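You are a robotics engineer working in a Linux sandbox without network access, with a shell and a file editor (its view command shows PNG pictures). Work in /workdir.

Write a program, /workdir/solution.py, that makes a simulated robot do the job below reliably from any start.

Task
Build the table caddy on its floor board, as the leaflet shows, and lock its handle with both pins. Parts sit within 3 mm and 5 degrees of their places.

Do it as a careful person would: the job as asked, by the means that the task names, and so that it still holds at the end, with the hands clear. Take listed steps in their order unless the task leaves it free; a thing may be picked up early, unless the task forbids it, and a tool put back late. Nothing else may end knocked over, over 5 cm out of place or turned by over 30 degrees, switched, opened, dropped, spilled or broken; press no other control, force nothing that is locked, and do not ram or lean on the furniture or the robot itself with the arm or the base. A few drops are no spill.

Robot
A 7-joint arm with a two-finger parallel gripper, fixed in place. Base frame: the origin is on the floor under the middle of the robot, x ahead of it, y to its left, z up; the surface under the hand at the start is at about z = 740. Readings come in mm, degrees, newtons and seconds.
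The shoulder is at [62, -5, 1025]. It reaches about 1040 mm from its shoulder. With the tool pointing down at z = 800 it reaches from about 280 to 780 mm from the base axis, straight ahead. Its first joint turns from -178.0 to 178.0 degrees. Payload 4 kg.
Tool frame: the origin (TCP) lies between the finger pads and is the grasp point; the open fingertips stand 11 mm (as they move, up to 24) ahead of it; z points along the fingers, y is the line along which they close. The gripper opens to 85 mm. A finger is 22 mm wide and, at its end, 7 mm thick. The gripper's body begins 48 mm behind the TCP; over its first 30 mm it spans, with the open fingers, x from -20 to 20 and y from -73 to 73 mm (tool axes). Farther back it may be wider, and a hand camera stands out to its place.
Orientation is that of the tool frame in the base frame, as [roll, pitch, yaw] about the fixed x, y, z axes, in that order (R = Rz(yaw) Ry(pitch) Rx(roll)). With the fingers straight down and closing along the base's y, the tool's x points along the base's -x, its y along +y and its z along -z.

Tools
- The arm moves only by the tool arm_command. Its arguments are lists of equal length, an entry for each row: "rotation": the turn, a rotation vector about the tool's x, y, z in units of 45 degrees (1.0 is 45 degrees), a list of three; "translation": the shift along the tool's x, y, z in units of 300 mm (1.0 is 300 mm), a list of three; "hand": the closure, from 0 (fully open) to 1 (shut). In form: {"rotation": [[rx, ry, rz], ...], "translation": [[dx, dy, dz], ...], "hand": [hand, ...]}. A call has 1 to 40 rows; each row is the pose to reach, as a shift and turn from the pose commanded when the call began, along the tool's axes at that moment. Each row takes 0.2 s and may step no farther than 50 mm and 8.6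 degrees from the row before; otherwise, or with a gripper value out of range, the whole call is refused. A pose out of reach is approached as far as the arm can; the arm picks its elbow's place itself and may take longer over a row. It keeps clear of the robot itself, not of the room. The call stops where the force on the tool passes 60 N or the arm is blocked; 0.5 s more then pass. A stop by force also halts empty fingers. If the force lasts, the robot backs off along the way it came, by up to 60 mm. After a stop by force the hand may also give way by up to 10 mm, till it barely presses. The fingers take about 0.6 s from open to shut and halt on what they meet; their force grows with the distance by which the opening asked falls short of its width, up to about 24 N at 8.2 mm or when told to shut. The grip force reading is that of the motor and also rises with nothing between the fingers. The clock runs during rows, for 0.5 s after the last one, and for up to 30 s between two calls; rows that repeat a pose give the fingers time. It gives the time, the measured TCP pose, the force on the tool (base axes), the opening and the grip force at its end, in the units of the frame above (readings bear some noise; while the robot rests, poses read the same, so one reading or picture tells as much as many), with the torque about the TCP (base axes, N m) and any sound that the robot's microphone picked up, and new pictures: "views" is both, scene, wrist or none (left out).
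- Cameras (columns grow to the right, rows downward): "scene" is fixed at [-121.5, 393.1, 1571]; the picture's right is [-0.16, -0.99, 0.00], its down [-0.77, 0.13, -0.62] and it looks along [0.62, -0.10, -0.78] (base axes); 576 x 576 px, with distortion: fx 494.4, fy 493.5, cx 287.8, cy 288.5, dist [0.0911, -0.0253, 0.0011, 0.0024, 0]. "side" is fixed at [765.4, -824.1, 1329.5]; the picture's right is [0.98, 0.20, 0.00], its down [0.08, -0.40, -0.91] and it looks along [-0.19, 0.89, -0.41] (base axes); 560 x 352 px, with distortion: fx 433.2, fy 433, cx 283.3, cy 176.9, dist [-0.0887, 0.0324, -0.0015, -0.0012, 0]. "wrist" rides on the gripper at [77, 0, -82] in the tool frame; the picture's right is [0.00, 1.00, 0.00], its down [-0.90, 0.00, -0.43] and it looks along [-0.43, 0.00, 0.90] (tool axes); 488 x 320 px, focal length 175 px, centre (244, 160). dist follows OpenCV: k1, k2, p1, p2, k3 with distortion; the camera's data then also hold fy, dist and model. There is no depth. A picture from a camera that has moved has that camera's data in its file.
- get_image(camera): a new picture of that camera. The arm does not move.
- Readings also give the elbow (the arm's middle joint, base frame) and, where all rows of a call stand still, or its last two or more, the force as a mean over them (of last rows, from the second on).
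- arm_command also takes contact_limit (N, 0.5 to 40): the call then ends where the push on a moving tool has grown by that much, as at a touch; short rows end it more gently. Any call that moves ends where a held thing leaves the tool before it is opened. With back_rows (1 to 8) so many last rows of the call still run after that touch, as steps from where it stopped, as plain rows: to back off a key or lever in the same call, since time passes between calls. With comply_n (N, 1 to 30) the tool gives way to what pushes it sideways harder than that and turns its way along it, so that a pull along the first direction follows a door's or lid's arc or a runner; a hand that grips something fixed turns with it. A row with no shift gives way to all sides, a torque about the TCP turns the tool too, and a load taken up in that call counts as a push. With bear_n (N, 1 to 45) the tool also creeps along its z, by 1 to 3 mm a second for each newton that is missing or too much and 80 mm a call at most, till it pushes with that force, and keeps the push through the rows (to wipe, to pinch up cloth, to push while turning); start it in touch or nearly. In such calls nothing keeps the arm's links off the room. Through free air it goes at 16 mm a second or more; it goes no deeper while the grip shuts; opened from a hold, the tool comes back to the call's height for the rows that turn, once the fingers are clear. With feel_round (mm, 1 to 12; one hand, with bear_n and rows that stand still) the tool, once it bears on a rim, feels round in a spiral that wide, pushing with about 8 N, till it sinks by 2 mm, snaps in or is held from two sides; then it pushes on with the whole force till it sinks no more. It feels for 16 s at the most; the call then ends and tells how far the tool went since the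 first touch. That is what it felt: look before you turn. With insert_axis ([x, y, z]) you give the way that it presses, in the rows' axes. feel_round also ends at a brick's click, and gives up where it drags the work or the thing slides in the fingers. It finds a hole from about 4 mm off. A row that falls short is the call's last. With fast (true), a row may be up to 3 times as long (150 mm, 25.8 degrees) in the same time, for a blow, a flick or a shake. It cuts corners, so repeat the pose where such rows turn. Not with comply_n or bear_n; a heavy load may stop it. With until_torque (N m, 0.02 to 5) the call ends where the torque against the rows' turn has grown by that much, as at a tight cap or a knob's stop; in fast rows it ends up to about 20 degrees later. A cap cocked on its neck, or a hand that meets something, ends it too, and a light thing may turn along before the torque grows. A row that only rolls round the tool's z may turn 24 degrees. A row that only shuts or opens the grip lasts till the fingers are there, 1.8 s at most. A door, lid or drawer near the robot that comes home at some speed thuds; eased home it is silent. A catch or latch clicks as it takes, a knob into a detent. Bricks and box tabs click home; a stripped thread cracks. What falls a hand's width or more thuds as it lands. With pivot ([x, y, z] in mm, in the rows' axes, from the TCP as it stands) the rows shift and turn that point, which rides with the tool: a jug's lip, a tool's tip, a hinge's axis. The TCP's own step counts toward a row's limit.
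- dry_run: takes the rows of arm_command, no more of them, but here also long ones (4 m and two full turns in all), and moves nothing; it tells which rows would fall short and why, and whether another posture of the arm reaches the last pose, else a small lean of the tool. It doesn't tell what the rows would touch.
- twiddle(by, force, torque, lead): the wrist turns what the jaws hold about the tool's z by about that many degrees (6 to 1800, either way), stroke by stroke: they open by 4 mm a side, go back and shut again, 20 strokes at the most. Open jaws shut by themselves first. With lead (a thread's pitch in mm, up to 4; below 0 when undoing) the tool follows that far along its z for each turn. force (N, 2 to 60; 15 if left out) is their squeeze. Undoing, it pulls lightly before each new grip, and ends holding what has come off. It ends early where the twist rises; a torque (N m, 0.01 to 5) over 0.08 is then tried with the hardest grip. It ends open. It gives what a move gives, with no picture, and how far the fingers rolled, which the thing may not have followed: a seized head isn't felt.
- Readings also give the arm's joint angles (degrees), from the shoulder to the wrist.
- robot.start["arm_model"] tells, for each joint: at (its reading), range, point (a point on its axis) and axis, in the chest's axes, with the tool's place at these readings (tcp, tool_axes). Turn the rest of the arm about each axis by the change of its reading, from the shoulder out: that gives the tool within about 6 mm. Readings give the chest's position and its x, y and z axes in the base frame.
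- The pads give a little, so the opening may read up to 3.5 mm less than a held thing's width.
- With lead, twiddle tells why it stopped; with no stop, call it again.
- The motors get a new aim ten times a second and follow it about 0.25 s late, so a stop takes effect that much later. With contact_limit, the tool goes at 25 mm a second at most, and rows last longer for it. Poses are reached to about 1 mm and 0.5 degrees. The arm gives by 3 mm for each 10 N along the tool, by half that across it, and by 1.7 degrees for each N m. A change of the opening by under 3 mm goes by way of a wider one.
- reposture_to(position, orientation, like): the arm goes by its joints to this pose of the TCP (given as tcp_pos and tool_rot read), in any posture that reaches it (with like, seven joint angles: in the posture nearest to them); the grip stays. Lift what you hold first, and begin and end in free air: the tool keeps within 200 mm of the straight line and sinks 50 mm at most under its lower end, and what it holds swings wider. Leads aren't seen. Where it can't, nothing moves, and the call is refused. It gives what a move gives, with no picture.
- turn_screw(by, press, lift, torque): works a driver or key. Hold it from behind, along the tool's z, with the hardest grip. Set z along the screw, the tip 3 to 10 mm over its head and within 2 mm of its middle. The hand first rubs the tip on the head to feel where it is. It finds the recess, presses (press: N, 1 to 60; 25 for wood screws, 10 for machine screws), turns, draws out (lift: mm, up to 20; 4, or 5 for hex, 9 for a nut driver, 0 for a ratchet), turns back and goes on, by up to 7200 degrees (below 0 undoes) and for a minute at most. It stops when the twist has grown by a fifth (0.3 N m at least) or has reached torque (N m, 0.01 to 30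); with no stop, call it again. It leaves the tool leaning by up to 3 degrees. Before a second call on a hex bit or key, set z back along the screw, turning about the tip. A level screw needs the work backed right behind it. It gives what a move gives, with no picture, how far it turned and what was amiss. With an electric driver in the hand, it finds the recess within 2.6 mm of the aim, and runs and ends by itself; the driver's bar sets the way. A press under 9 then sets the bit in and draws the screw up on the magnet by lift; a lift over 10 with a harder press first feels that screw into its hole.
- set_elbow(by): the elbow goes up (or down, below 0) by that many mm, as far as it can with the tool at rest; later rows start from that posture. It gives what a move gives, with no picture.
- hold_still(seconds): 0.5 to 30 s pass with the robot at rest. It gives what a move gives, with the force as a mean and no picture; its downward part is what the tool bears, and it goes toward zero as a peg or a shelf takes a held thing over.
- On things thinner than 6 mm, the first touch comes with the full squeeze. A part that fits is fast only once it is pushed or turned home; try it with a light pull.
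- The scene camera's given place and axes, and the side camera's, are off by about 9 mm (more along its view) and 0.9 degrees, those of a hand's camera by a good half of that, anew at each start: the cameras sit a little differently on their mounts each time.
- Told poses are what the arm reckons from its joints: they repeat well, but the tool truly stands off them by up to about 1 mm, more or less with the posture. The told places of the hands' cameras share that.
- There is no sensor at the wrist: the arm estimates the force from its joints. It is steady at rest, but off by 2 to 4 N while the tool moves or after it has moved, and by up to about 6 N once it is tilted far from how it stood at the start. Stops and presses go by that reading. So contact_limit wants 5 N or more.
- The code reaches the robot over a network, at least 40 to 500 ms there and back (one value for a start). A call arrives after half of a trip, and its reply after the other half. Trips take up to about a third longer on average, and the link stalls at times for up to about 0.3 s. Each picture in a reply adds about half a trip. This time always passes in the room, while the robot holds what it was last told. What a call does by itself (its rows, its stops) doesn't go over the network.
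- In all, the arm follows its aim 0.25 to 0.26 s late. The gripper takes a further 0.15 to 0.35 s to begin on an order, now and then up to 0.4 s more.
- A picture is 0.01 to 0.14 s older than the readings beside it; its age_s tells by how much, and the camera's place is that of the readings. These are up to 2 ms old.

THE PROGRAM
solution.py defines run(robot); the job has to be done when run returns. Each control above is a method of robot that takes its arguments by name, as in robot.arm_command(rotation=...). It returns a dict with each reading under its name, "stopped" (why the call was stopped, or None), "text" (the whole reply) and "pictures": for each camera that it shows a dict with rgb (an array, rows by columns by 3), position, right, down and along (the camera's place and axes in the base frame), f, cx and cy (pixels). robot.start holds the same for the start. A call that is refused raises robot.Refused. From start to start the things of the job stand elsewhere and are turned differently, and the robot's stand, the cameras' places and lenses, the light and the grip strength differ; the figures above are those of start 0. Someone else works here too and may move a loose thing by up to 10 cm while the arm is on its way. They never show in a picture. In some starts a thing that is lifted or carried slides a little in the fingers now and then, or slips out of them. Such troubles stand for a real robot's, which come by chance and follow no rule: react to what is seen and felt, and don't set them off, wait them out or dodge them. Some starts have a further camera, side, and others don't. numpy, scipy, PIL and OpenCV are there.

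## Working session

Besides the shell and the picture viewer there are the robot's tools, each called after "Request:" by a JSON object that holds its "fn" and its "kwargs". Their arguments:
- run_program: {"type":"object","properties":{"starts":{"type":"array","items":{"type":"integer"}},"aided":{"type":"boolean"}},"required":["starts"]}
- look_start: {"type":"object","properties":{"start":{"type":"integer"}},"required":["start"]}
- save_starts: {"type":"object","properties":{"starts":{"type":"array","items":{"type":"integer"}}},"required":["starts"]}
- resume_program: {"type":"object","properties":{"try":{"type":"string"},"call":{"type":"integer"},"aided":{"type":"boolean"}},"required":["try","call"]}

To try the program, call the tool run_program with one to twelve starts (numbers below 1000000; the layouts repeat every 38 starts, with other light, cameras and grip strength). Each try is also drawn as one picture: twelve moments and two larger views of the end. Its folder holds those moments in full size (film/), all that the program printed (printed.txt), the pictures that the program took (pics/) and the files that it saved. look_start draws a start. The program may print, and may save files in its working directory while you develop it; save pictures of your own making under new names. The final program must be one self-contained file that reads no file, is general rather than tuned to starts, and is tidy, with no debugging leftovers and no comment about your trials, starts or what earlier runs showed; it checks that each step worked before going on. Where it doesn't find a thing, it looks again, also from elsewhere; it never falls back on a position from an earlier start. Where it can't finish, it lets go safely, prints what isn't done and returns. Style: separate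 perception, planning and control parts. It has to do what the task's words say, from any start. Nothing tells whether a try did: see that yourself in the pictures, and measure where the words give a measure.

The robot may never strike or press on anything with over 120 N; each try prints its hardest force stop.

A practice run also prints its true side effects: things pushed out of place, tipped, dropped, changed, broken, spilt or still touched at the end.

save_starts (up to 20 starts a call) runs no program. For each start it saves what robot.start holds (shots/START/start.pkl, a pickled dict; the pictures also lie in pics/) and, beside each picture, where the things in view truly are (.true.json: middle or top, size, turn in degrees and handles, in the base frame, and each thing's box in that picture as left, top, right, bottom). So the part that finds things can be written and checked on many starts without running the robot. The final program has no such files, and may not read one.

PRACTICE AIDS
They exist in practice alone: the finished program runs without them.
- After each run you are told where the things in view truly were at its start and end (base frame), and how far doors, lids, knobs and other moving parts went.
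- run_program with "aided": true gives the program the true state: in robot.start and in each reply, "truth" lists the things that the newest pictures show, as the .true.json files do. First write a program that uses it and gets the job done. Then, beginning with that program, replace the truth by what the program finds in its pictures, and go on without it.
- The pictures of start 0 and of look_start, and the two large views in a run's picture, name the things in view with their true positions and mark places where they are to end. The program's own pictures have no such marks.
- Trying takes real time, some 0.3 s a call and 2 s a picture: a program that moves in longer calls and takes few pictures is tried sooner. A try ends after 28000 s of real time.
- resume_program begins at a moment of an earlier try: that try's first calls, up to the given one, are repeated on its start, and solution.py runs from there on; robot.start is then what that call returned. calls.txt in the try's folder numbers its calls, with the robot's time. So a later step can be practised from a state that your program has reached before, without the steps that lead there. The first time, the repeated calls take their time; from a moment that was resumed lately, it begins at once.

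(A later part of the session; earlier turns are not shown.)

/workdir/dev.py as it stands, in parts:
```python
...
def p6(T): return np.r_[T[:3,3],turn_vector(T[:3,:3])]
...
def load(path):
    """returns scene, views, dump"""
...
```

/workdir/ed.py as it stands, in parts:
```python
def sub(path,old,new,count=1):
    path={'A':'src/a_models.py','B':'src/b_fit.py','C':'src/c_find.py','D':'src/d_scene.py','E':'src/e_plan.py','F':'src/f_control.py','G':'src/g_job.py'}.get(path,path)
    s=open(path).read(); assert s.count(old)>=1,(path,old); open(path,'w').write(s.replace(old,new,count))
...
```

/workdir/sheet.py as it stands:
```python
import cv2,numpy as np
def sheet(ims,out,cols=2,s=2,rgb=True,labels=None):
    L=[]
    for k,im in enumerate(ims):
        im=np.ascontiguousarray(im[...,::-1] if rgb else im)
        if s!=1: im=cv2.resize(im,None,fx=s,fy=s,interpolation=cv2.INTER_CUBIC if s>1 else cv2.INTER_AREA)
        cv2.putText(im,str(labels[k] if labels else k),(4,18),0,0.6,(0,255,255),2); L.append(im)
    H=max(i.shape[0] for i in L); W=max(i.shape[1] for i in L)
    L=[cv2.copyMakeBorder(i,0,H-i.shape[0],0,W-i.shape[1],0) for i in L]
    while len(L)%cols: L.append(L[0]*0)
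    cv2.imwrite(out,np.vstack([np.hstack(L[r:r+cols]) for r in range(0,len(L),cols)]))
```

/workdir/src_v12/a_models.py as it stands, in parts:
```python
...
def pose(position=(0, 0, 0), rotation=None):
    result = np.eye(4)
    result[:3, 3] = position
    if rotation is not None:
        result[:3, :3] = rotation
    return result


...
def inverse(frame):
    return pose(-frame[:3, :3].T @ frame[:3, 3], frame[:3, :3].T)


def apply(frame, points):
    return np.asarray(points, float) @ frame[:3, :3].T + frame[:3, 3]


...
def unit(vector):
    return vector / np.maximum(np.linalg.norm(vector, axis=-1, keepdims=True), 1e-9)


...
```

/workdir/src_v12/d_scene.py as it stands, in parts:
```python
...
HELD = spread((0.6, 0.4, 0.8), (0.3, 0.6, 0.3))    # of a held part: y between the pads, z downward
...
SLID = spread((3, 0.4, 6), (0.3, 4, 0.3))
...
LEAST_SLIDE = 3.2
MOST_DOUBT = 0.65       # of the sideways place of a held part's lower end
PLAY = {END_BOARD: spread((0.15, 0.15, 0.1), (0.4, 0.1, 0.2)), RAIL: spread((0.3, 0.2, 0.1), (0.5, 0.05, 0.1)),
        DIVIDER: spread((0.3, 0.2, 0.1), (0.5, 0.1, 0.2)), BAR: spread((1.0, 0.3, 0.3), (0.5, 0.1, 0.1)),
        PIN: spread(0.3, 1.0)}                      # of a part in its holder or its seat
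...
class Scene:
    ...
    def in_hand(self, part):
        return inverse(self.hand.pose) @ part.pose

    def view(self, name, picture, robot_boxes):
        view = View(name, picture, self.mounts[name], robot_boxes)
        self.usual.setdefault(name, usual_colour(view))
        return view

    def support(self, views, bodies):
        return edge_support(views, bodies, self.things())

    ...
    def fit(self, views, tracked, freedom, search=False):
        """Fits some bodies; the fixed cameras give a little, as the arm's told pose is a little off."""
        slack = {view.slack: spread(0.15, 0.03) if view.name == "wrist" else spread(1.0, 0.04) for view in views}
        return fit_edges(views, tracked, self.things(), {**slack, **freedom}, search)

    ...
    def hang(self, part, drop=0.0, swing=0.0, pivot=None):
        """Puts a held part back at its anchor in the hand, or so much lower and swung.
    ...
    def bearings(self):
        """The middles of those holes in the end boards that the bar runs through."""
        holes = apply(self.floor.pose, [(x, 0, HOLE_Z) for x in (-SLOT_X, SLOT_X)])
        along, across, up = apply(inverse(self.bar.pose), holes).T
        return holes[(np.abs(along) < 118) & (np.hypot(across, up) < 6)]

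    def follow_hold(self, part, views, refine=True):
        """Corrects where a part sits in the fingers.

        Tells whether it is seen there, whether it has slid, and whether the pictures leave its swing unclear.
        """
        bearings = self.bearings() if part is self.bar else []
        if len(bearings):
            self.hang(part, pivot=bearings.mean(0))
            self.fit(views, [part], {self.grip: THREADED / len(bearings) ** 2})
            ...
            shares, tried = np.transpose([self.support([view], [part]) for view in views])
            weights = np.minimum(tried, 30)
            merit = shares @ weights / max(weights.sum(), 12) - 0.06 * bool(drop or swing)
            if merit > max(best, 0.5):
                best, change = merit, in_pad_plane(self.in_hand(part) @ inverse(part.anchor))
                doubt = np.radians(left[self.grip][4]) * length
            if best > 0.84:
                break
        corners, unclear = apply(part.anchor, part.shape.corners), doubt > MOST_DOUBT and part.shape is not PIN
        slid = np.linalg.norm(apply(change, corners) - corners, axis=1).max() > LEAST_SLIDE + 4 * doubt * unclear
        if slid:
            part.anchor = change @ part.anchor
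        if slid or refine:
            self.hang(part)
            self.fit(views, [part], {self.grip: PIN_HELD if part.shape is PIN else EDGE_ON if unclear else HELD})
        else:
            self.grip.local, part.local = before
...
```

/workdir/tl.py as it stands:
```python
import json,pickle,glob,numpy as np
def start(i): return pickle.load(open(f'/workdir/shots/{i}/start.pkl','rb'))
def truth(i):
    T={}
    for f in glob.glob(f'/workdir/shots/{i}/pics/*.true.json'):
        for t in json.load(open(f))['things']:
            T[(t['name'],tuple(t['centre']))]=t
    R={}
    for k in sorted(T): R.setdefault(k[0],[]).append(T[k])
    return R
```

```bash
cd /workdir && sed -n 278,340p src/e_plan.py; ls runs | sed 's/_start.*//' | sort -u | tail -20 | tr '\n' ' '; for d in runs/04[0-9]_start* runs/03[0-9]_start*; do [ -f $d/log.txt ] && echo -n "$(basename $d) "; done
```

```text
    def fixtures(self):
        """The table and, once the leaflet is found, that and the furniture round it."""
        leaflet = self.scene.leaflet
        if leaflet not in self.scene.placed:
            return TABLE
        return Boxes.join([TABLE, leaflet.boxes().grown(10), SURROUNDINGS.moved(leaflet.pose)])

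    def obstacles(self, without=None):
        bodies = [body for body in self.scene.things() if body not in (without, self.scene.leaflet)]
        return Boxes.join([self.fixtures()] + [body.boxes() for body in bodies])

    def arm_room(self, tool):
        """How far the arm is from its limits and the forearm from the things in the room, in mm."""
        forearm = self.reach.forearm_boxes(tool[None])
        return min(self.reach.judge(tool[None])[0][0], forearm.clearance(self.obstacles()) + 25)

    def hand_room(self, tools, width, obstacles):
        """How well the hand clears the obstacles at these poses: 0 is not at all, 1 is enough, 3 is amply."""
        room = np.inf
        for boxes, enough in ((finger_boxes(width), 0.7), (palm_boxes(width), 5.0)):
            if room > LEAST_ROOM:
                swept = Boxes.join(boxes.moved(tool) for tool in tools)
                room = min(room, swept.clearance(obstacles, 3 * enough) / enough)
        return room

    def opening(self, tool, grasp, obstacles):
        """The opening with which the fingers can come to a grasp or leave it, and the room that they have then."""
        tools = [tool @ pose(-distance * Z) for distance in np.linspace(0, grasp.standoff, 4)]
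        for rank, side in enumerate(FINGER_ROOMS):
            room = self.hand_room(tools, grasp.width + 2 * side, obstacles)
            if room > 1:
                break
        return grasp.width + 2 * side, min(room, (3, 2, 1.3, 0.8)[rank])

    def robot_boxes(self, tool, width):
        arm = Boxes.beam(self.reach.shoulder, self.reach.joints(tool[None])[1][0], Z, 55, 55, 45)
        return Boxes.join([hand_boxes(width).moved(tool), self.reach.forearm_boxes(tool[None]), arm])

    def blindness(self, tool, width):
        """The cost of how little of the caddy the cameras show with the tool at this pose."""
        points = apply(self.scene.floor.pose, CADDY_MARKS)
        local = apply(inverse(tool @ HAND_CAMERA), points)
        in_field = np.all(np.abs(local[:, :2]) < HAND_CAMERA_FIELD * local[:, 2:], axis=1)
        near = np.mean(in_field & (local[:, 0] > -0.1 * local[:, 2]))    # the fingers fill the rest of its picture
        far = np.mean(~self.robot_boxes(tool, width).hide(self.eye, points))
        return 0.3 * (near < 0.1) + 3 * max(0.0, 1 - (2 * near + far) / 0.4)

    def costs(self, part, station, grasps):
        """What it costs to take or leave a part at a station with each grasp; infinite where it can't be done."""
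        obstacles, holds = self.obstacles(part), np.array([grasp.tool for grasp in grasps])
        way = np.array([station.short_of(d) for d in np.linspace(0, station.run, 2 + int(station.run / 20))])
        tools, away, back = way[0] @ holds, way[-1] @ holds, way[0] @ holds
        back[:, :3, 3] -= np.array([[grasp.standoff] for grasp in grasps]) * tools[:, :3, 2]
        margins, rolls = zip(*(self.reach.judge(t) for t in (tools, away, back)))
        margin = np.where(np.ptp(rolls, axis=0) < 90, np.min(np.add(margins, [[0], [0], [5]]), axis=0), -np.inf)
        tilt = np.degrees(np.arccos(np.clip(-tools[:, 2, 2], -1, 1)))
        failed = sum((np.abs(tools - tool)[:, :3] * (60, 60, 60, 1)).max((1, 2)) < 12 for tool in self.failures)
        extra = station.cost + tilt / 60 + 1.5 * np.maximum(0, 1 - margin / 45) ** 2 + 0.5 * failed ** 2
        costs = np.full(len(grasps), np.inf)
        for i in np.nonzero((margin > -5) & (tilt < 93) & (failed < 3))[0]:
            room = self.hand_room(way @ holds[i], grasps[i].width, obstacles)
            if room > LEAST_ROOM:
                room = min(room, self.opening(tools[i], grasps[i], obstacles)[1])
024 025 026 027 028 029 030 031 032 033 034 035 036 037 038 039 040 042 043 044 040_start604 040_start607 042_start607 043_start326 043_start604 043_start612 043_start613 043_start614 043_start615 044_start616 044_start617 044_start618 044_start619 044_start620 044_start621 044_start622 044_start623 044_start624 044_start625 044_start642 044_start680 030_start500 030_start506 030_start511 032_start244 032_start253 033_start512 033_start513 033_start514 033_start515 033_start516 033_start517 033_start518 033_start519 033_start520 033_start521 033_start522 033_start523 034_start524 034_start525 034_start526 034_start527 034_start528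 034_start529 034_start530 034_start531 034_start532 034_start533 034_start534 034_start535 035_start529 035_start532 036_start513 036_start518 036_start521 036_start529 036_start532 036_start535 037_start518 037_start529 037_start532 037_start535 038_start536 038_start537 038_start538 038_start539 038_start540 038_start541 038_start542 038_start543 038_start544 038_start545 038_start567 038_start570 
```

```bash
cd /workdir && cat > t76.py <<'EOF'
# statistics of bar entries: per ENTER, the number of misses
import glob,re
for d in sorted(glob.glob('runs/0[2-4]*_start*/log.txt')):
    L=open(d).read().splitlines()
    out=[];cur=None
    for l in L:
        if 'ENTER' in l:
            cur=dict(desc=l[l.index('ENTER')+6:],drags=[],pitch=None,open=True); out.append(cur)
        elif cur and cur['open']:
            if 'hold handle bar' in l:
                m=re.search(r'slid \[([^\]]*)\]',l); cur['pitch']=float(m.group(1).split()[4])
            elif 'DRAG ' in l:
                v=float(l.split('DRAG ')[1].split()[0]); cur['drags'].append((v,cur['pitch']))
                if v<3: cur['open']=False
            elif 'TROUBLE' in l: cur['open']=False
    for c in out:
        if len(c['drags'])>1: print(d[5:-8],c['desc'],c['drags'])
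    globals().setdefault('N',[]).extend(len(c['drags']) for c in out)
import collections; print(collections.Counter(N))
EOF
python t76.py
```

```text
044_start620 [ 92.   0. 145.   0.   0. 180.] w16 tip[-56.   0.  -7.] tilt0 [(9.8, 1.69), (11.2, 1.78), (8.4, 1.78), (8.9, 1.9), (8.1, 1.91), (8.0, 1.67)]
044_start620 [ 92.   0. 145.   0.   0. 180.] w16 tip[-56.   0.  -7.] tilt1 [(7.7, 2.01), (1.0, 0.21)]
Counter({0: 188, 1: 81, 6: 1, 2: 1})
```

```bash
cd /workdir && export OMP_NUM_THREADS=1 OPENBLAS_NUM_THREADS=1 && cat > t77.py <<'EOF'
from dev import *
import re,os
for lg in sorted(glob.glob('runs/03[3-8]_start*/log.txt')+glob.glob('runs/04*_start*/log.txt')):
    L=open(lg).read().splitlines(); d=os.path.dirname(lg)
    for i,l in enumerate(L):
        if 'ENTER' in l and ('[92.' in l.replace('[ ','[') or '[-92.' in l.replace('[ ','[')):
            hs=[]
            for m in L[i+1:]:
                if 'DRAG' in m or 'TROUBLE' in m: break
                if 'hold handle' in m: hs.append(int(m[1:4]))
            if not hs: continue
            f=f'{d}/d{hs[-1]:03d}_hold.pkl'
            if not os.path.exists(f): continue
            sc,views,dd=load(f); bar=sc.bar
            if len(sc.bearings()): continue
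            sc.hang(bar); left=sc.fit(views,[bar],{sc.grip:SLID},search=True); a=p6(sc.in_hand(bar)@inverse(bar.anchor))
            sc.hang(bar); l2=sc.fit(views,[bar],{sc.grip:HELD}); b=p6(sc.in_hand(bar)@inverse(bar.anchor))
            mid=bar.anchor[:3,3]
            eye=views[1].pose[:3,3]; facing=abs(sc.hand.pose[:3,1]@unit(eye-sc.hand.pose[:3,3]))
            print(d[5:],hs[-1],'mid',np.round(mid),'facing %.2f'%facing,'free',np.round(a[[0,2,4]],1),'sd %.2f'%left[sc.grip][4],'held',np.round(b[[0,2,4]],1),'sd %.2f'%l2[sc.grip][4],flush=True)
EOF
python t77.py
```

```text
034_start529 232 mid [-21.   0.  17.] facing 0.77 free [-1.1  0.1  0. ] sd 0.18 held [-1.  -0.  -0.1] sd 0.16
035_start529 215 mid [-22.   0.  17.] facing 0.77 free [-1.4 -1.9  0.1] sd 0.19 held [-1.2 -1.3  0.2] sd 0.17
036_start513 290 mid [56.  0. 18.] facing 0.32 free [-1.6  1.7  0.3] sd 0.33 held [-0.1  0.6  0. ] sd 0.26
036_start518 213 mid [56.  0. 18.] facing 0.61 free [ 0.2 -0.4  0.1] sd 0.17 held [ 0.  -0.3  0.1] sd 0.15
036_start521 221 mid [55.  0.  5.] facing 0.60 free [-0.4  0.7 -0.1] sd 0.14 held [-0.   0.4 -0.1] sd 0.14
036_start529 214 mid [-22.   0.  17.] facing 0.77 free [-1.3 -0.4  0.1] sd 0.19 held [-1.1 -0.4  0. ] sd 0.17
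036_start532 221 mid [55.  0. 17.] facing 0.37 free [-0.1  0.4  0.1] sd 0.14 held [-0.   0.3  0.1] sd 0.14
036_start535 218 mid [55.  0. 22.] facing 0.42 free [ 0.4 -0.1 -0.2] sd 0.26 held [ 0.1  0.  -0.1] sd 0.22
037_start518 212 mid [56.  0. 17.] facing 0.60 free [ 0.3  0.3 -0.2] sd 0.17 held [ 0.2  0.3 -0.1] sd 0.16
037_start529 223 mid [-23.   0.  19.] facing 0.77 free [-0.8 -1.8  0.1] sd 0.18 held [-0.7 -1.3  0.1] sd 0.17
037_start532 213 mid [57.  0. 17.] facing 0.37 free [-1.1  0.8  0.1] sd 0.14 held [-0.3  0.2  0.1] sd 0.13
037_start535 254 mid [57.  0. 18.] facing 0.42 free [0.3 0.7 0.2] sd 0.26 held [0.3 0.7 0.2] sd 0.22
038_start536 252 mid [55.  0. 18.] facing 0.51 free [ 0.5 -0.4  0.1] sd 0.14 held [ 0.2 -0.2  0.1] sd 0.13
038_start537 218 mid [-55.   0.  17.] facing 0.25 free [ 0.2  0.1 -0. ] sd 0.15 held [ 0.2  0.  -0. ] sd 0.15
038_start538 209 mid [-56.   0.  17.] facing 0.52 free [-0.4 -0.4  0.3] sd 0.21 held [-0.4 -0.4  0.2] sd 0.19
038_start539 255 mid [56.  0. 17.] facing 0.50 free [-0.2  0.  -0. ] sd 0.14 held [-0.1  0.  -0. ] sd 0.14
038_start540 214 mid [55.  0.  5.] facing 0.47 free [ 1.2 -0.5  0. ] sd 0.10 held [ 0.3 -0.   0.1] sd 0.09
038_start541 216 mid [-23.   0.  17.] facing 0.05 free [ 0.1 -0.4 -0.3] sd 0.51 held [ 0.1 -0.2 -0.1] sd 0.31
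038_start542 210 mid [56.  0. 17.] facing 0.74 free [-1.   0.5  0.2] sd 0.13 held [-0.4  0.1  0.2] sd 0.12
038_start543 244 mid [-57.   0.  17.] facing 0.86 free [ 0.1  0.  -0.3] sd 0.11 held [ 0.1 -0.1 -0.3] sd 0.11
038_start544 216 mid [56.  0. 18.] facing 0.15 free [-1.5  1.   0. ] sd 0.31 held [-0.2  0.2 -0.1] sd 0.24
038_start545 229 mid [-22.   0.  17.] facing 0.66 free [ 0.2 -0.2 -0.1] sd 0.23 held [ 0.1 -0.1 -0. ] sd 0.20
038_start567 212 mid [-22.  -0.  17.] facing 0.67 free [-0.3  1.6 -0.5] sd 0.15 held [-0.4  0.9 -0.5] sd 0.14
038_start570 210 mid [55.  0. 21.] facing 0.69 free [ 0.  -0.3 -0.1] sd 0.10 held [-0.2 -0.1 -0.1] sd 0.10
040_start604 324 mid [56.  0. 18.] facing 0.59 free [-1.3  1.2 -0.1] sd 0.18 held [-0.3  0.4 -0.1] sd 0.17
040_start607 494 mid [74.  0. 22.] facing 0.34 free [-0.2  0.3  0.1] sd 0.13 held [-0.2  0.2  0.1] sd 0.13
043_start326 591 mid [75.  0. 17.] facing 0.50 free [ 0.3  1.4 -0. ] sd 0.12 held [ 0.3  1.3 -0. ] sd 0.12
043_start612 337 mid [56.  0. 17.] facing 0.58 free [ 0.4 -0.1 -0.3] sd 0.11 held [ 0.2  0.1 -0.2] sd 0.11
043_start613 324 mid [56.  0. 15.] facing 0.36 free [-0.3 -0.1 -0. ] sd 0.15 held [-0.1  0.  -0. ] sd 0.13
043_start614 455 mid [-58.  -0.  19.] facing 0.58 free [-0.  -0.1  0.1] sd 0.18 held [-0.  -0.1  0. ] sd 0.18
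043_start615 329 mid [56.  0. 17.] facing 0.41 free [ 1.1 -1.   0.1] sd 0.10 held [ 0.3 -0.4  0.1] sd 0.11
044_start616 245 mid [55.  0.  4.] facing 0.69 free [-0.1  0.3  0.2] sd 0.12 held [-0.1  0.2  0.2] sd 0.12
044_start617 211 mid [57.  0. 17.] facing 0.14 free [-0.5  0.4 -0.6] sd 0.39 held [-0.2  0.  -0.5] sd 0.30
044_start618 231 mid [56.  0. 17.] facing 0.80 free [-0.6  0.4  0.5] sd 0.12 held [-0.2  0.2  0.4] sd 0.12
044_start619 216 mid [-56.  -0.  17.] facing 0.27 free [-1.6  0.9 -0.2] sd 0.14 held [-1.4  0.4 -0.2] sd 0.13
044_start620 211 mid [-56.   0.  19.] facing 0.06 free [-0.2  0.4 -0.1] sd 0.35 held [-0.2  0.1 -0.1] sd 0.28
044_start620 361 mid [-57.   0.  20.] facing 0.07 free [ 0.   0.1 -0.2] sd 0.32 held [ 0.  -0.1 -0.3] sd 0.28
044_start621 237 mid [-24.   0.  15.] facing 0.70 free [ 0.   0.2 -0. ] sd 0.14 held [ 0.  0. -0.] sd 0.13
044_start622 259 mid [56.  0. 24.] facing 0.80 free [-0.  -0.1 -0. ] sd 0.13 held [-0.2  0.1 -0.1] sd 0.13
044_start623 208 mid [55.  0. 17.] facing 0.81 free [ 1.1 -0.4 -0.2] sd 0.11 held [ 0.4  0.  -0.2] sd 0.11
044_start624 251 mid [56.  0. 18.] facing 0.63 free [-0.8 -0.9 -0.1] sd 0.15 held [-0.5 -0.8 -0.1] sd 0.14
044_start625 263 mid [56.  0. 20.] facing 0.27 free [-0.3  0.2 -0.2] sd 0.28 held [-0.2  0.1 -0.1] sd 0.23
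044_start642 211 mid [56.  0. 16.] facing 0.57 free [ 0.4  0.1 -0.2] sd 0.12 held [ 0.2  0.2 -0.2] sd 0.12
044_start680 214 mid [56.  0. 17.] facing 0.68 free [-0.5  1.3  0.2] sd 0.15 held [0.1 0.8 0.2] sd 0.14
```

```bash
cd /workdir && export OMP_NUM_THREADS=1 OPENBLAS_NUM_THREADS=1 && cat > t78.py <<'EOF'
from dev import *
for n in (203,341,349,377):
    sc,views,dd=load(f'runs/044_start620/d{n}_hold.pkl'); bar=sc.bar
    for vs in (views,views[:1],views[1:2],views[2:]):
        if not vs: continue
        sc.hang(bar); left=sc.fit(vs,[bar],{sc.grip:SLID},search=True); a=p6(sc.in_hand(bar)@inverse(bar.anchor))
        print(n,[v.name for v in vs],p6(bar.anchor)[:3],'free',a,'sd',left[sc.grip],[np.round(sc.support([v],[bar]),2) for v in vs])
EOF
python t78.py
```

```text
203 ['wrist', 'scene'] [-56.16   0.    17.49] free [-0.88  0.59  0.02 -0.05  1.81  0.06] sd [0.18 0.17 0.43 0.29 0.24 0.08] [array([ 0.92, 56.  ]), array([ 0.96, 49.  ])]
203 ['wrist'] [-56.16   0.    17.49] free [-0.73  0.57 -0.9  -0.06  0.74 -0.03] sd [0.2  0.17 0.63 0.29 0.65 0.08] [array([ 0.92, 57.  ])]
203 ['scene'] [-56.16   0.    17.49] free [ 0.09  0.05  2.72 -0.   -1.34 -0.12] sd [2.74 0.38 2.61 0.3  0.4  0.16] [array([ 0.92, 49.  ])]
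341 ['scene', 'wrist', 'side'] [-56.7    0.    19.74] free [ 0.62  0.5  -0.74  0.07 -1.49 -0.04] sd [0.17 0.16 0.4  0.26 0.15 0.08] [array([ 0.97, 89.  ]), array([ 0.95, 59.  ]), array([ 0.87, 29.  ])]
341 ['scene'] [-56.7    0.    19.74] free [ 0.74  0.03  0.19  0.04 -1.67 -0.05] sd [1.28 0.39 2.14 0.28 0.52 0.26] [array([ 0.99, 88.  ])]
341 ['wrist'] [-56.7    0.    19.74] free [ 0.48  0.46  0.38 -0.04  0.52 -0.06] sd [0.19 0.17 0.61 0.3  0.7  0.08] [array([ 0.93, 57.  ])]
341 ['side'] [-56.7    0.    19.74] free [ 1.11  0.02 -0.65  0.01 -1.46 -0.05] sd [2.45 0.39 1.24 0.29 0.23 0.26] [array([ 0.96, 27.  ])]
349 ['wrist', 'scene'] [-56.57   0.    17.52] free [-0.26  0.37  0.25 -0.01  0.62  0.  ] sd [0.18 0.16 0.41 0.29 0.21 0.07] [array([ 0.93, 57.  ]), array([ 0.98, 47.  ])]
349 ['wrist'] [-56.57   0.    17.52] free [-0.24  0.34  0.1  -0.01  0.61 -0.02] sd [0.19 0.17 0.58 0.29 0.64 0.08] [array([ 0.91, 57.  ])]
349 ['scene'] [-56.57   0.    17.52] free [-0.17  0.03  1.08 -0.    1.42  0.08] sd [2.67 0.38 2.79 0.3  0.31 0.19] [array([ 0.95, 48.  ])]
377 ['wrist', 'scene'] [-56.56   0.    17.71] free [-0.41  0.46 -0.47 -0.03 -0.37 -0.11] sd [0.17 0.16 0.4  0.28 0.16 0.07] [array([ 0.93, 57.  ]), array([ 0.98, 53.  ])]
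377 ['wrist'] [-56.56   0.    17.71] free [-0.47  0.4  -0.05 -0.02  0.43 -0.08] sd [0.19 0.17 0.58 0.29 0.61 0.08] [array([ 0.92, 59.  ])]
377 ['scene'] [-56.56   0.    17.71] free [ 0.22  0.04  0.2  -0.01 -0.37 -0.09] sd [2.68 0.38 2.63 0.3  0.26 0.14] [array([ 0.98, 52.  ])]
```

```bash
cd /workdir && export OMP_NUM_THREADS=1 OPENBLAS_NUM_THREADS=1 && cat ed.py && cat > e28.py <<'EOF'
from ed import *
sub('D','''MOST_DOUBT = 0.65       # of the sideways place of a held part's lower end
''','''MOST_DOUBT = 0.65       # of the sideways place of a held part's lower end
TIP_DOUBT = 1.5         # of the height of the held bar's tip, where the cameras look along the bar
''')
sub('D','''        corners, unclear = apply(part.anchor''','''        if part is self.bar and self.edge_on(views):
            doubt = TIP_DOUBT
        corners, unclear = apply(part.anchor''')
sub('D','''    def follow_hold(self''','''    def edge_on(self, views):
        """Whether all these views look along the plane in which a held part can swing."""
        return all(abs(unit((view.pose - self.hand.pose)[:3, 3]) @ self.hand.pose[:3, 1]) < 0.3 for view in views)

    def follow_hold(self''')
EOF
python e28.py && python build.py x_debug.py && python - <<'EOF'
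from dev import *
for n in (203,207,211,341,349,353,377):
    sc,views,dd=load(f'runs/044_start620/d{n}_hold.pkl'); bar=sc.bar; a=bar.anchor.copy()
    print(n,sc.follow_hold(bar,views),p6(sc.in_hand(bar)@inverse(a)))
EOF
cat src/a_models.py | sed -n 200,413p
```

```text
def sub(path,old,new,count=1):
    path={'A':'src/a_models.py','B':'src/b_fit.py','C':'src/c_find.py','D':'src/d_scene.py','E':'src/e_plan.py','F':'src/f_control.py','G':'src/g_job.py'}.get(path,path)
    s=open(path).read(); assert s.count(old)>=1,(path,old); open(path,'w').write(s.replace(old,new,count))
def between(path,a,b,new):
    path={'A':'src/a_models.py','B':'src/b_fit.py','C':'src/c_find.py','D':'src/d_scene.py','E':'src/e_plan.py','F':'src/f_control.py','G':'src/g_job.py'}.get(path,path)
    s=open(path).read(); i=s.index(a); j=s.index(b,i); open(path,'w').write(s[:i]+new+s[j:])
2844 lines
203 Hold(seen=np.True_, slid=np.False_, unclear=True) [-0.2   0.52 -0.04 -0.1   0.   -0.08]
207 Hold(seen=np.True_, slid=np.False_, unclear=True) [-0.1   0.46 -0.01 -0.04  0.01  0.05]
211 Hold(seen=np.True_, slid=np.False_, unclear=True) [-0.04  0.41 -0.   -0.05 -0.    0.03]
341 Hold(seen=np.True_, slid=np.True_, unclear=np.False_) [ 0.66  0.44 -0.89  0.08 -1.53 -0.04]
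349 Hold(seen=np.True_, slid=np.False_, unclear=True) [-0.06  0.33 -0.03 -0.01 -0.   -0.03]
353 Hold(seen=np.True_, slid=np.False_, unclear=True) [-0.11  0.68 -0.04 -0.04 -0.   -0.12]
377 Hold(seen=np.True_, slid=np.False_, unclear=True) [-0.12  0.39 -0.04 -0.03 -0.   -0.1 ]
    for i, (a, b, normal) in enumerate(zip(points, following, normals)):
        edges += [(a + side * half * Y, b + side * half * Y, normal, side * Y) for side in (-1, 1)]
        if normal @ normals[i - 1] < 0.9:
            edges.append((a - half * Y, a + half * Y, normal, normals[i - 1]))
    return [(*apply(frame, edge[:2]), *(np.array(edge[2:]) @ frame[:3, :3].T)) for edge in edges]


def post_edges(rings, frame=np.eye(4)):
    """Edges of a stack of rectangles (half x, half y, z), lowest first."""
    signs = np.array([(1, -1), (1, 1), (-1, 1), (-1, -1)])
    points = np.array([[(sx * hx, sy * hy, z) for sx, sy in signs] for hx, hy, z in rings], float)
    sides = unit(np.cross(np.roll(points, -1, axis=1)[:-1] - points[:-1], points[1:] - points[:-1]))
    faces = np.concatenate([np.tile(-Z, (1, 4, 1)), sides, np.tile(Z, (1, 4, 1))])
    edges = []
    for level, i in itertools.product(range(len(rings)), range(4)):
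        edges.append((points[level, i], points[level, (i + 1) % 4], faces[level, i], faces[level + 1, i]))
        if level:
            edges.append((points[level - 1, i], points[level, i], faces[level, i], faces[level, i - 1]))
    return [(*apply(frame, edge[:2]), *(np.array(edge[2:]) @ frame[:3, :3].T)) for edge in edges]


def mirrored(right_half):
    return list(right_half) + [(-x, z) for x, z in reversed(right_half)]


def opening(x, z, half_x, half_z):
    return [(x - half_x, z - half_z), (x - half_x, z + half_z), (x + half_x, z + half_z), (x + half_x, z - half_z)]


def both_sides(x, y, z):
    return [Boxes.span(np.multiply(x, side), y, z) for side in (-1, 1)]


def floor_shape():
    """Origin in the middle of the top face; x is the long way."""
    lying = pose((0, 0, -8), turn(X * 90))
    edges = prism_edges(mirrored([(120, -56), (120, 56)]), 8, lying)
    for side in (-1, 1):
        rim = prism_edges(opening(side * SLOT_X, 0, 6.3, 20.3), 8, lying)
        edges += [edge for edge in rim if min(edge[0][2], edge[1][2]) > -1]
    z = (-16, 0)
    boxes = [Boxes.span((-88.7, 88.7), (-56, 56), z), Boxes.span((-120, 120), (20.3, 56), z),
             Boxes.span((-120, 120), (-56, -20.3), z), *both_sides((101.3, 120), (-56, 56), z)]
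    return Shape("orange", edges, boxes, [Z])


def end_board_shape():
    """Origin in the middle of the shoulder line above the tenon; y is the thickness."""
    outline = mirrored([(20, -TENON), (20, 0), (56, 0), (56, 60), (47.4, 60), (46.35, 59), (46.35, 42), (37.65, 42),
                        (37.65, 59), (36.6, 60), (33, 60), (20, 115), (20, 158), (17, 166), (10, END_TOP)])
    edges = [edge for edge in prism_edges(outline, 6) if max(edge[0][2], edge[1][2]) > -0.1
             and min(edge[0][2], edge[1][2]) > -0.1]
    edges += post_edges([(19, 4.5, -TENON), (20, 6, 1.8 - TENON), (20, 6, 0)])[:-8]
    edges += [(np.array([sx * 20, sy * 6, 1.8 - TENON]), np.array([sx * 20, sy * 6, 0]), sx * X, sy * Y)
              for sx in (-1, 1) for sy in (-1, 1)]
    edges += prism_edges(opening(0, HOLE_Z, 8.5, 8.5), 6)
    y = (-6, 6)
    boxes = [Boxes.span((-20, 20), y, (1.8 - TENON, HOLE_Z - 8.5)), Boxes.span((-19, 19), (-4.5, 4.5), (-TENON, 0)),
             Boxes.span((-56, 56), y, (0, 42)), Boxes.span((-37.6, 37.6), y, (42, 59.6)),
             Boxes.span((-16.5, 16.5), y, (HOLE_Z + 8.5, 166)), Boxes.span((-10, 10), y, (166, END_TOP)),
             *both_sides((46.4, 56), y, (42, 59.8)), *both_sides((8.5, 20), y, (HOLE_Z - 8.5, 158.5))]
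    boxes += [Boxes.beam((side * 26.2, 0, 58.4), (side * 13.2, 0, 113.4), Y, 6, 7) for side in (-1, 1)]
    return Shape("orange", edges, boxes, [Z])


def slat_shape(half_length, notch_x, notch_half, top_notch):
    """A side rail or the divider. Origin in its middle; y is the thickness; the two notches face down."""
    inner, outer = notch_x - notch_half, notch_x + notch_half
    half = [(inner - 1.2, -18), (inner, -16.8), (inner, 0), (outer, 0), (outer, -16.8), (outer + 1.2, -18),
            (half_length, -18), (half_length, 14), (half_length - 4, 18)]
    if top_notch:
        half += [(top_notch + 1.2, 18), (top_notch, 16.8), (top_notch, 0)]
    y = (-4, 4)
    boxes = [Boxes.span((-inner, inner), y, (-18, 0)), *both_sides((outer, half_length), y, (-18, 14)),
             *both_sides((top_notch + 0.6 if top_notch else 0, half_length - 3.8), y, (0, 18))]
    return Shape("pale", prism_edges(mirrored(half), 4), boxes, [Z])


def bar_shape():
    """Origin in its middle; x is the long way and the pin holes run along z."""
    edges = post_edges([(5.3, 5.3, -124.9), (8, 8, -120), (8, 8, 120), (5.3, 5.3, 124.9)], pose(rotation=turn(Y * 90)))
    for side in (-1, 1):
        rim = prism_edges(opening(side * PIN_X, 0, 3.3, 3.3), 8, pose(rotation=turn(X * 90)))
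        edges += [edge for edge in rim if abs(edge[0][2] - edge[1][2]) < 1]
    boxes = [Boxes.span((-120, 120), (-8, 8), (-8, 8)), Boxes.span((-124.9, 124.9), (-5.3, 5.3), (-5.3, 5.3))]
    return Shape("yellow", edges, boxes, [X, Y, Z])


def pin_shape():
    """Origin under the head; y is the thickness. Its edges are rounded, so it looks a little smaller than it is."""
    tip, taper = 0.3 - PIN_SHANK, 4 - PIN_SHANK
    edges = post_edges([(7.5, 3.5, 0.5), (7.5, 3.5, PIN_HEAD - 0.5)])
    edges += [edge for edge in post_edges([(1.4, 1.4, tip), (2.65, 2.65, taper), (2.65, 2.65, 0)])
              if min(edge[0][2], edge[1][2]) < -1]
    boxes = [Boxes.span((-7.5, 7.5), (-3.5, 3.5), (0.5, PIN_HEAD - 0.5)),
             Boxes.span((-2.65, 2.65), (-2.65, 2.65), (taper, 0.5)), Boxes.span((-1.4, 1.4), (-1.4, 1.4), (tip, 0))]
    return Shape("dark", edges, boxes, [Z])


def parts_board_shape(holders, pockets=()):
    """Origin in the middle of the board's top.

    Holders are blocks (x, y, half x, half y, height); `pockets` has the half sizes of the first ones' hollows.
    """
    edges = post_edges([(105, 135, -9), (105, 135, 0)])
    boxes = [Boxes.span((-105, 105), (-135, 135), (-9, 0))]
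    for (x, y, half_x, half_y, height), pocket in itertools.zip_longest(holders, pockets):
        edges += post_edges([(half_x, half_y, 0), (half_x, half_y, height)], pose((x, y, 0)))[4:]
        walls = [Boxes.span((-half_x, half_x), (-half_y, half_y), (0, height))]
        if pocket:
            walls = both_sides((pocket[0], half_x), (-half_y, half_y), (0, height))
            walls += [Boxes.span((-half_x, half_x), (side * pocket[1], side * half_y), (0, height)) for side in (-1, 1)]
        boxes.append(Boxes.join(walls).moved(pose((x, y, 0))))
    return Shape("board", edges, boxes)


def leaflet_shape():
    """Origin in the middle of the sheet's lower edge; the sheet leans back toward +y."""
    leaning = pose(rotation=turn(X * -LEAFLET_LEAN))
    edges = post_edges([(210, 0.5, 0), (210, 0.5, LEAFLET_HEIGHT)], leaning)
    edges = [edge for edge in edges if min(apply(inverse(leaning), edge[:2])[:, 1]) < 0]
    return Shape("paper", edges, [Boxes.span((-210, 210), (-0.5, 0.5), (0, LEAFLET_HEIGHT)).moved(leaning)])


FLOOR = floor_shape()
END_BOARD = end_board_shape()
RAIL = slat_shape(116, SLOT_X, 6.35, 4.35)
DIVIDER = slat_shape(56, RAIL_Y, 4.35, 0)
BAR = bar_shape()
PIN = pin_shape()
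LEAFLET = leaflet_shape()

# In the leaflet's frame: the table top, and the wall shelf over it with whatever stands beyond the table's two ends.
TABLE_TOP = Boxes.span((-600, 600), (-400, 250), (-1, 1))
SURROUNDINGS = Boxes.join([Boxes.span((-900, 900), (-150, 300), (678, 850)),
                           *both_sides((680, 900), (-900, 300), (0, 850))])

END_KIT = parts_board_shape([(-60, 45, 18.9, 33, 17.9), (5, 45, 18.9, 33, 17.9), (70, -60, 11.7, 11.7, 26),
                             (70, 20, 11.7, 11.7, 26), (-30, -93.8, 20, 4, 12), (-30, -76.2, 20, 4, 12)],
                            [(6.9, 21), (6.9, 21), (3.7, 3.7), (3.7, 3.7)])
RAIL_KIT = parts_board_shape([(x + side * 8.8, y, 4, 12, 12) for x in (15, 73) for y in (-60, 60) for side in (-1, 1)])
KITS = {"end kit": END_KIT, "rail kit": RAIL_KIT}

# Each part: its shape, the board that it is delivered on and its place there.
PARTS = {
    "end board 1": (END_BOARD, "end kit", flat(5, 45, 17.9, 90)),
    "end board 2": (END_BOARD, "end kit", flat(-60, 45, 17.9, 90)),
    "side rail 1": (RAIL, "rail kit", flat(15, 0, 18, 90)),
    "side rail 2": (RAIL, "rail kit", flat(73, 0, 18, 90)),
    "divider": (DIVIDER, "end kit", flat(-30, -85, 18, 0)),
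    "pin 1": (PIN, "end kit", flat(70, -60, 26, 90)),
    "pin 2": (PIN, "end kit", flat(70, 20, 26, 90)),
}

HOLDER_DEPTH = {END_BOARD: TENON, RAIL: 12.0, DIVIDER: 12.0, PIN: PIN_SHANK}

# Slots in which a slat can stand on end: the board, the slot's foot, its depth and how far the slat may lean in it.
STANDS = [*(("end kit", flat(x, 45, 0, 90), 18.0, 13) for x in (-60, 5)), ("end kit", flat(-30, -85, 0), 12.0, 5),
          *(("rail kit", flat(x, y, 0, 90), 12.0, 5) for x in (15, 73) for y in (-60, 60))]
STAND_DEPTH = max(stand[2] for stand in STANDS)

# Where the leaflet puts the parts: the pins in the handle bar's frame, the others in the floor board's.
SEATS = {
    END_BOARD: [flat(x, 0, 0, 90) for x in (-SLOT_X, SLOT_X)],
    RAIL: [flat(0, y, RAIL_Z) for y in (-RAIL_Y, RAIL_Y)],
    DIVIDER: [flat(0, 0, RAIL_Z, 90)],
    BAR: [flat(0, 0, HOLE_Z)],
    PIN: [flat(x, 0, 8, 90) for x in (-PIN_X, PIN_X)],
}
SEAT_DEPTH = {END_BOARD: TENON, RAIL: 2 * LAP, DIVIDER: 2 * LAP, PIN: PIN_SHANK}

FULL_OPENING = 85.0
HAND_CAMERA = pose((77, 0, -82), turn(Y * -25.4))
HAND_CAMERA_FIELD = (0.88, 1.35)    # tangents of half the angles of its view, along its x and y


def fingertip(width):
    """How far the fingertips stand ahead of the TCP at this opening."""
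    return np.sqrt(57.15 ** 2 - (width / 2 - 5.7) ** 2) - 32.9


@functools.lru_cache(64)
def finger_boxes(width):
    """The two pads with their backs, in the tool frame."""
    tip, inner = fingertip(width), width / 2
    boxes = []
    for side in (-1, 1):
        y = side * np.array([inner, inner + 6.5])
        boxes += [Boxes.span((-11, 11), y, (tip - 37.5, tip - 2.5)), Boxes.span((-8.5, 8.5), y, (tip - 3, tip)),
                  Boxes.span((-7.5, 7.5), side * np.array([inner + 6.5, inner + 13.5]), (tip - 45, tip - 6))]
    return Boxes.join(boxes)


@functools.lru_cache(64)
def palm_boxes(width):
    """The finger links, the gripper's body, its cameras and the wrist, in the tool frame."""
    tip, inner, share = fingertip(width), width / 2, width / FULL_OPENING
    boxes = [Boxes.span((-20, 20), (-24, 24), (-70, -48.5)), Boxes.span((-20, 20), (-43, 43), (-102, -64)),
             Boxes.span((-56, -34), (-18, 18), (-122, -83)), Boxes.span((35, 82), (-46, 46), (-170, -136)),
             Boxes((84, 0, -97), (13, 14, 13), turn(Y * -25.4)), Boxes.beam((35, 0, -122), (72, 0, -107), Y, 8, 5)]
    for yaw in (0, 45):
        boxes += [Boxes((0, 0, -150), (36, 36, 50), turn(Z * yaw)), Boxes((0, 0, -280), (43, 43, 80), turn(Z * yaw))]
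    for side in (-1, 1):
        joint, heel = (0, side * (inner + 7), tip - 43), (0, side * (inner + 25), tip - 50)
        knuckle = (0, side * (56 + 22 * share - 15 * share ** 2), -65 - 23 * share)
        boxes += [Boxes.beam((0, side * 12.7, -76), joint, X, 18, 6, 4), Boxes.beam(joint, heel, X, 14, 6, 3),
                  Boxes.beam(heel, knuckle, X, 14, 6.5, 6), Boxes.beam((0, side * 31, -84), knuckle, X, 8, 9)]
    return Boxes.join(boxes)


def hand_boxes(width):
    return Boxes.join([finger_boxes(width), palm_boxes(width)])
```

```bash
cd /workdir && grep -l "PUT None" runs/03[3-8]_start*/log.txt runs/044*/log.txt | wc -l; ls runs/03[3-8]_start*/log.txt runs/044*/log.txt | wc -l; grep -H "PUT None" runs/03[3-8]_start*/log.txt runs/04*/log.txt | sed 's/runs.//; s/.log.txt//' | cut -c1-150
```

```text
5
60
033_start513:[153   242] PUT None [563.96 163.88 766.99  -0.    -0.   -90.  ] w8 tip[-21.  -0.  16.] tilt33
033_start521:[151   250] PUT None [629.9  152.9  766.35  -0.    -0.   -90.  ] w8 tip[-18.   0.   8.] tilt20
034_start524:[188   349] PUT None [532.23 240.71 762.28 115.1  -47.46 -25.85] ROUGH w35 tip[ -0. -10.   6.] tilt0
034_start524:[231   457] PUT None [ 532.23  240.71  864.97 -100.84   41.77  100.84] w8 tip[-29.   0.  11.] tilt45
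037_start535:[145   284] PUT None [621.02 182.22 766.76   0.     0.   135.  ] w8 tip[27.  0. 15.] tilt33
040_start607:[190   351] PUT None [263.37 456.67 750.78  63.35  26.41  39.8 ] ROUGH w36 tip[ 0. -9. -4.] tilt0
042_start607:[ 44   459] PUT None [263.37 456.67 744.    90.     0.     0.  ] w36 tip[25. -1.  0.] tilt15
043_start326:[143   296] PUT None [ 425.01  481.92  746.     41.77 -100.84 -100.84] w40 tip[  0.   2. 146.] tilt53
043_start326:[181   372] PUT None [ 425.01  481.92  746.     41.77 -100.84 -100.84] w40 tip[  0.   3. 147.] tilt60
043_start326:[769  1423] PUT None [630.3  252.14 752.96  70.62 -66.86 -73.17] ROUGH w55 tip[-8.  2.  4.] tilt30
043_start326:[789  1467] PUT None [630.3  252.17 755.49  49.09 -79.8  -49.38] ROUGH w55 tip[-9. -0.  4.] tilt0
043_start326:[837  1556] PUT None [630.21 251.39 753.19  66.02 -73.17 -83.47] ROUGH w16 tip[ 0. -2.  4.] tilt0
043_start604:[143   251] PUT None [570.85 294.9  766.87   0.     0.    90.  ] w8 tip[-24.  -0.  16.] tilt23
043_start604:[202   390] PUT None [506.9  145.14 864.87  69.28  69.28 -69.28] w36 tip[31.  5.  0.] tilt30
043_start612:[513   891] PUT None [544.18 219.47 756.46  69.28 -69.28  69.28] w8 tip[-6.  0. 19.] tilt0
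043_start613:[513   842] PUT None [621.12 186.42 751.29  90.     0.     0.  ] w16 tip[ 0. -0. 23.] tilt15
043_start614:[206   411] PUT None [666.45 128.71 761.91 122.91   1.45   0.63] ROUGH w34 tip[ -8. -10.   7.] tilt0
043_start614:[247   498] PUT None [440.24 276.06 856.   -69.28 -69.28 -69.28] w8 tip[38.  0. 17.] tilt90
043_start614:[305   600] PUT None [666.45 128.71 766.54   0.     0.   135.  ] w8 tip[-47.   0.  -4.] tilt45
043_start614:[672  1234] PUT None [ 627.14  155.26  752.04  -41.77  100.84 -100.84] w16 tip[ 0. -2. 26.] tilt30
043_start615:[548   904] PUT None [665.38 132.65 752.18  89.37  12.54  12.54] ROUGH w55 tip[ 8. -2.  4.] tilt0
043_start615:[567   964] PUT None [549.07 107.86 752.17  90.     0.     0.  ] w16 tip[ 0. -2. 19.] tilt0
044_start619:[373   642] PUT None [646.87  65.67 755.78  69.28 -69.28  69.28] w8 tip[-4.  0. 22.] tilt15
044_start619:[411   727] PUT None [646.87  65.67 755.78  69.28 -69.28  69.28] w8 tip[-0.  0.  3.] tilt46
```

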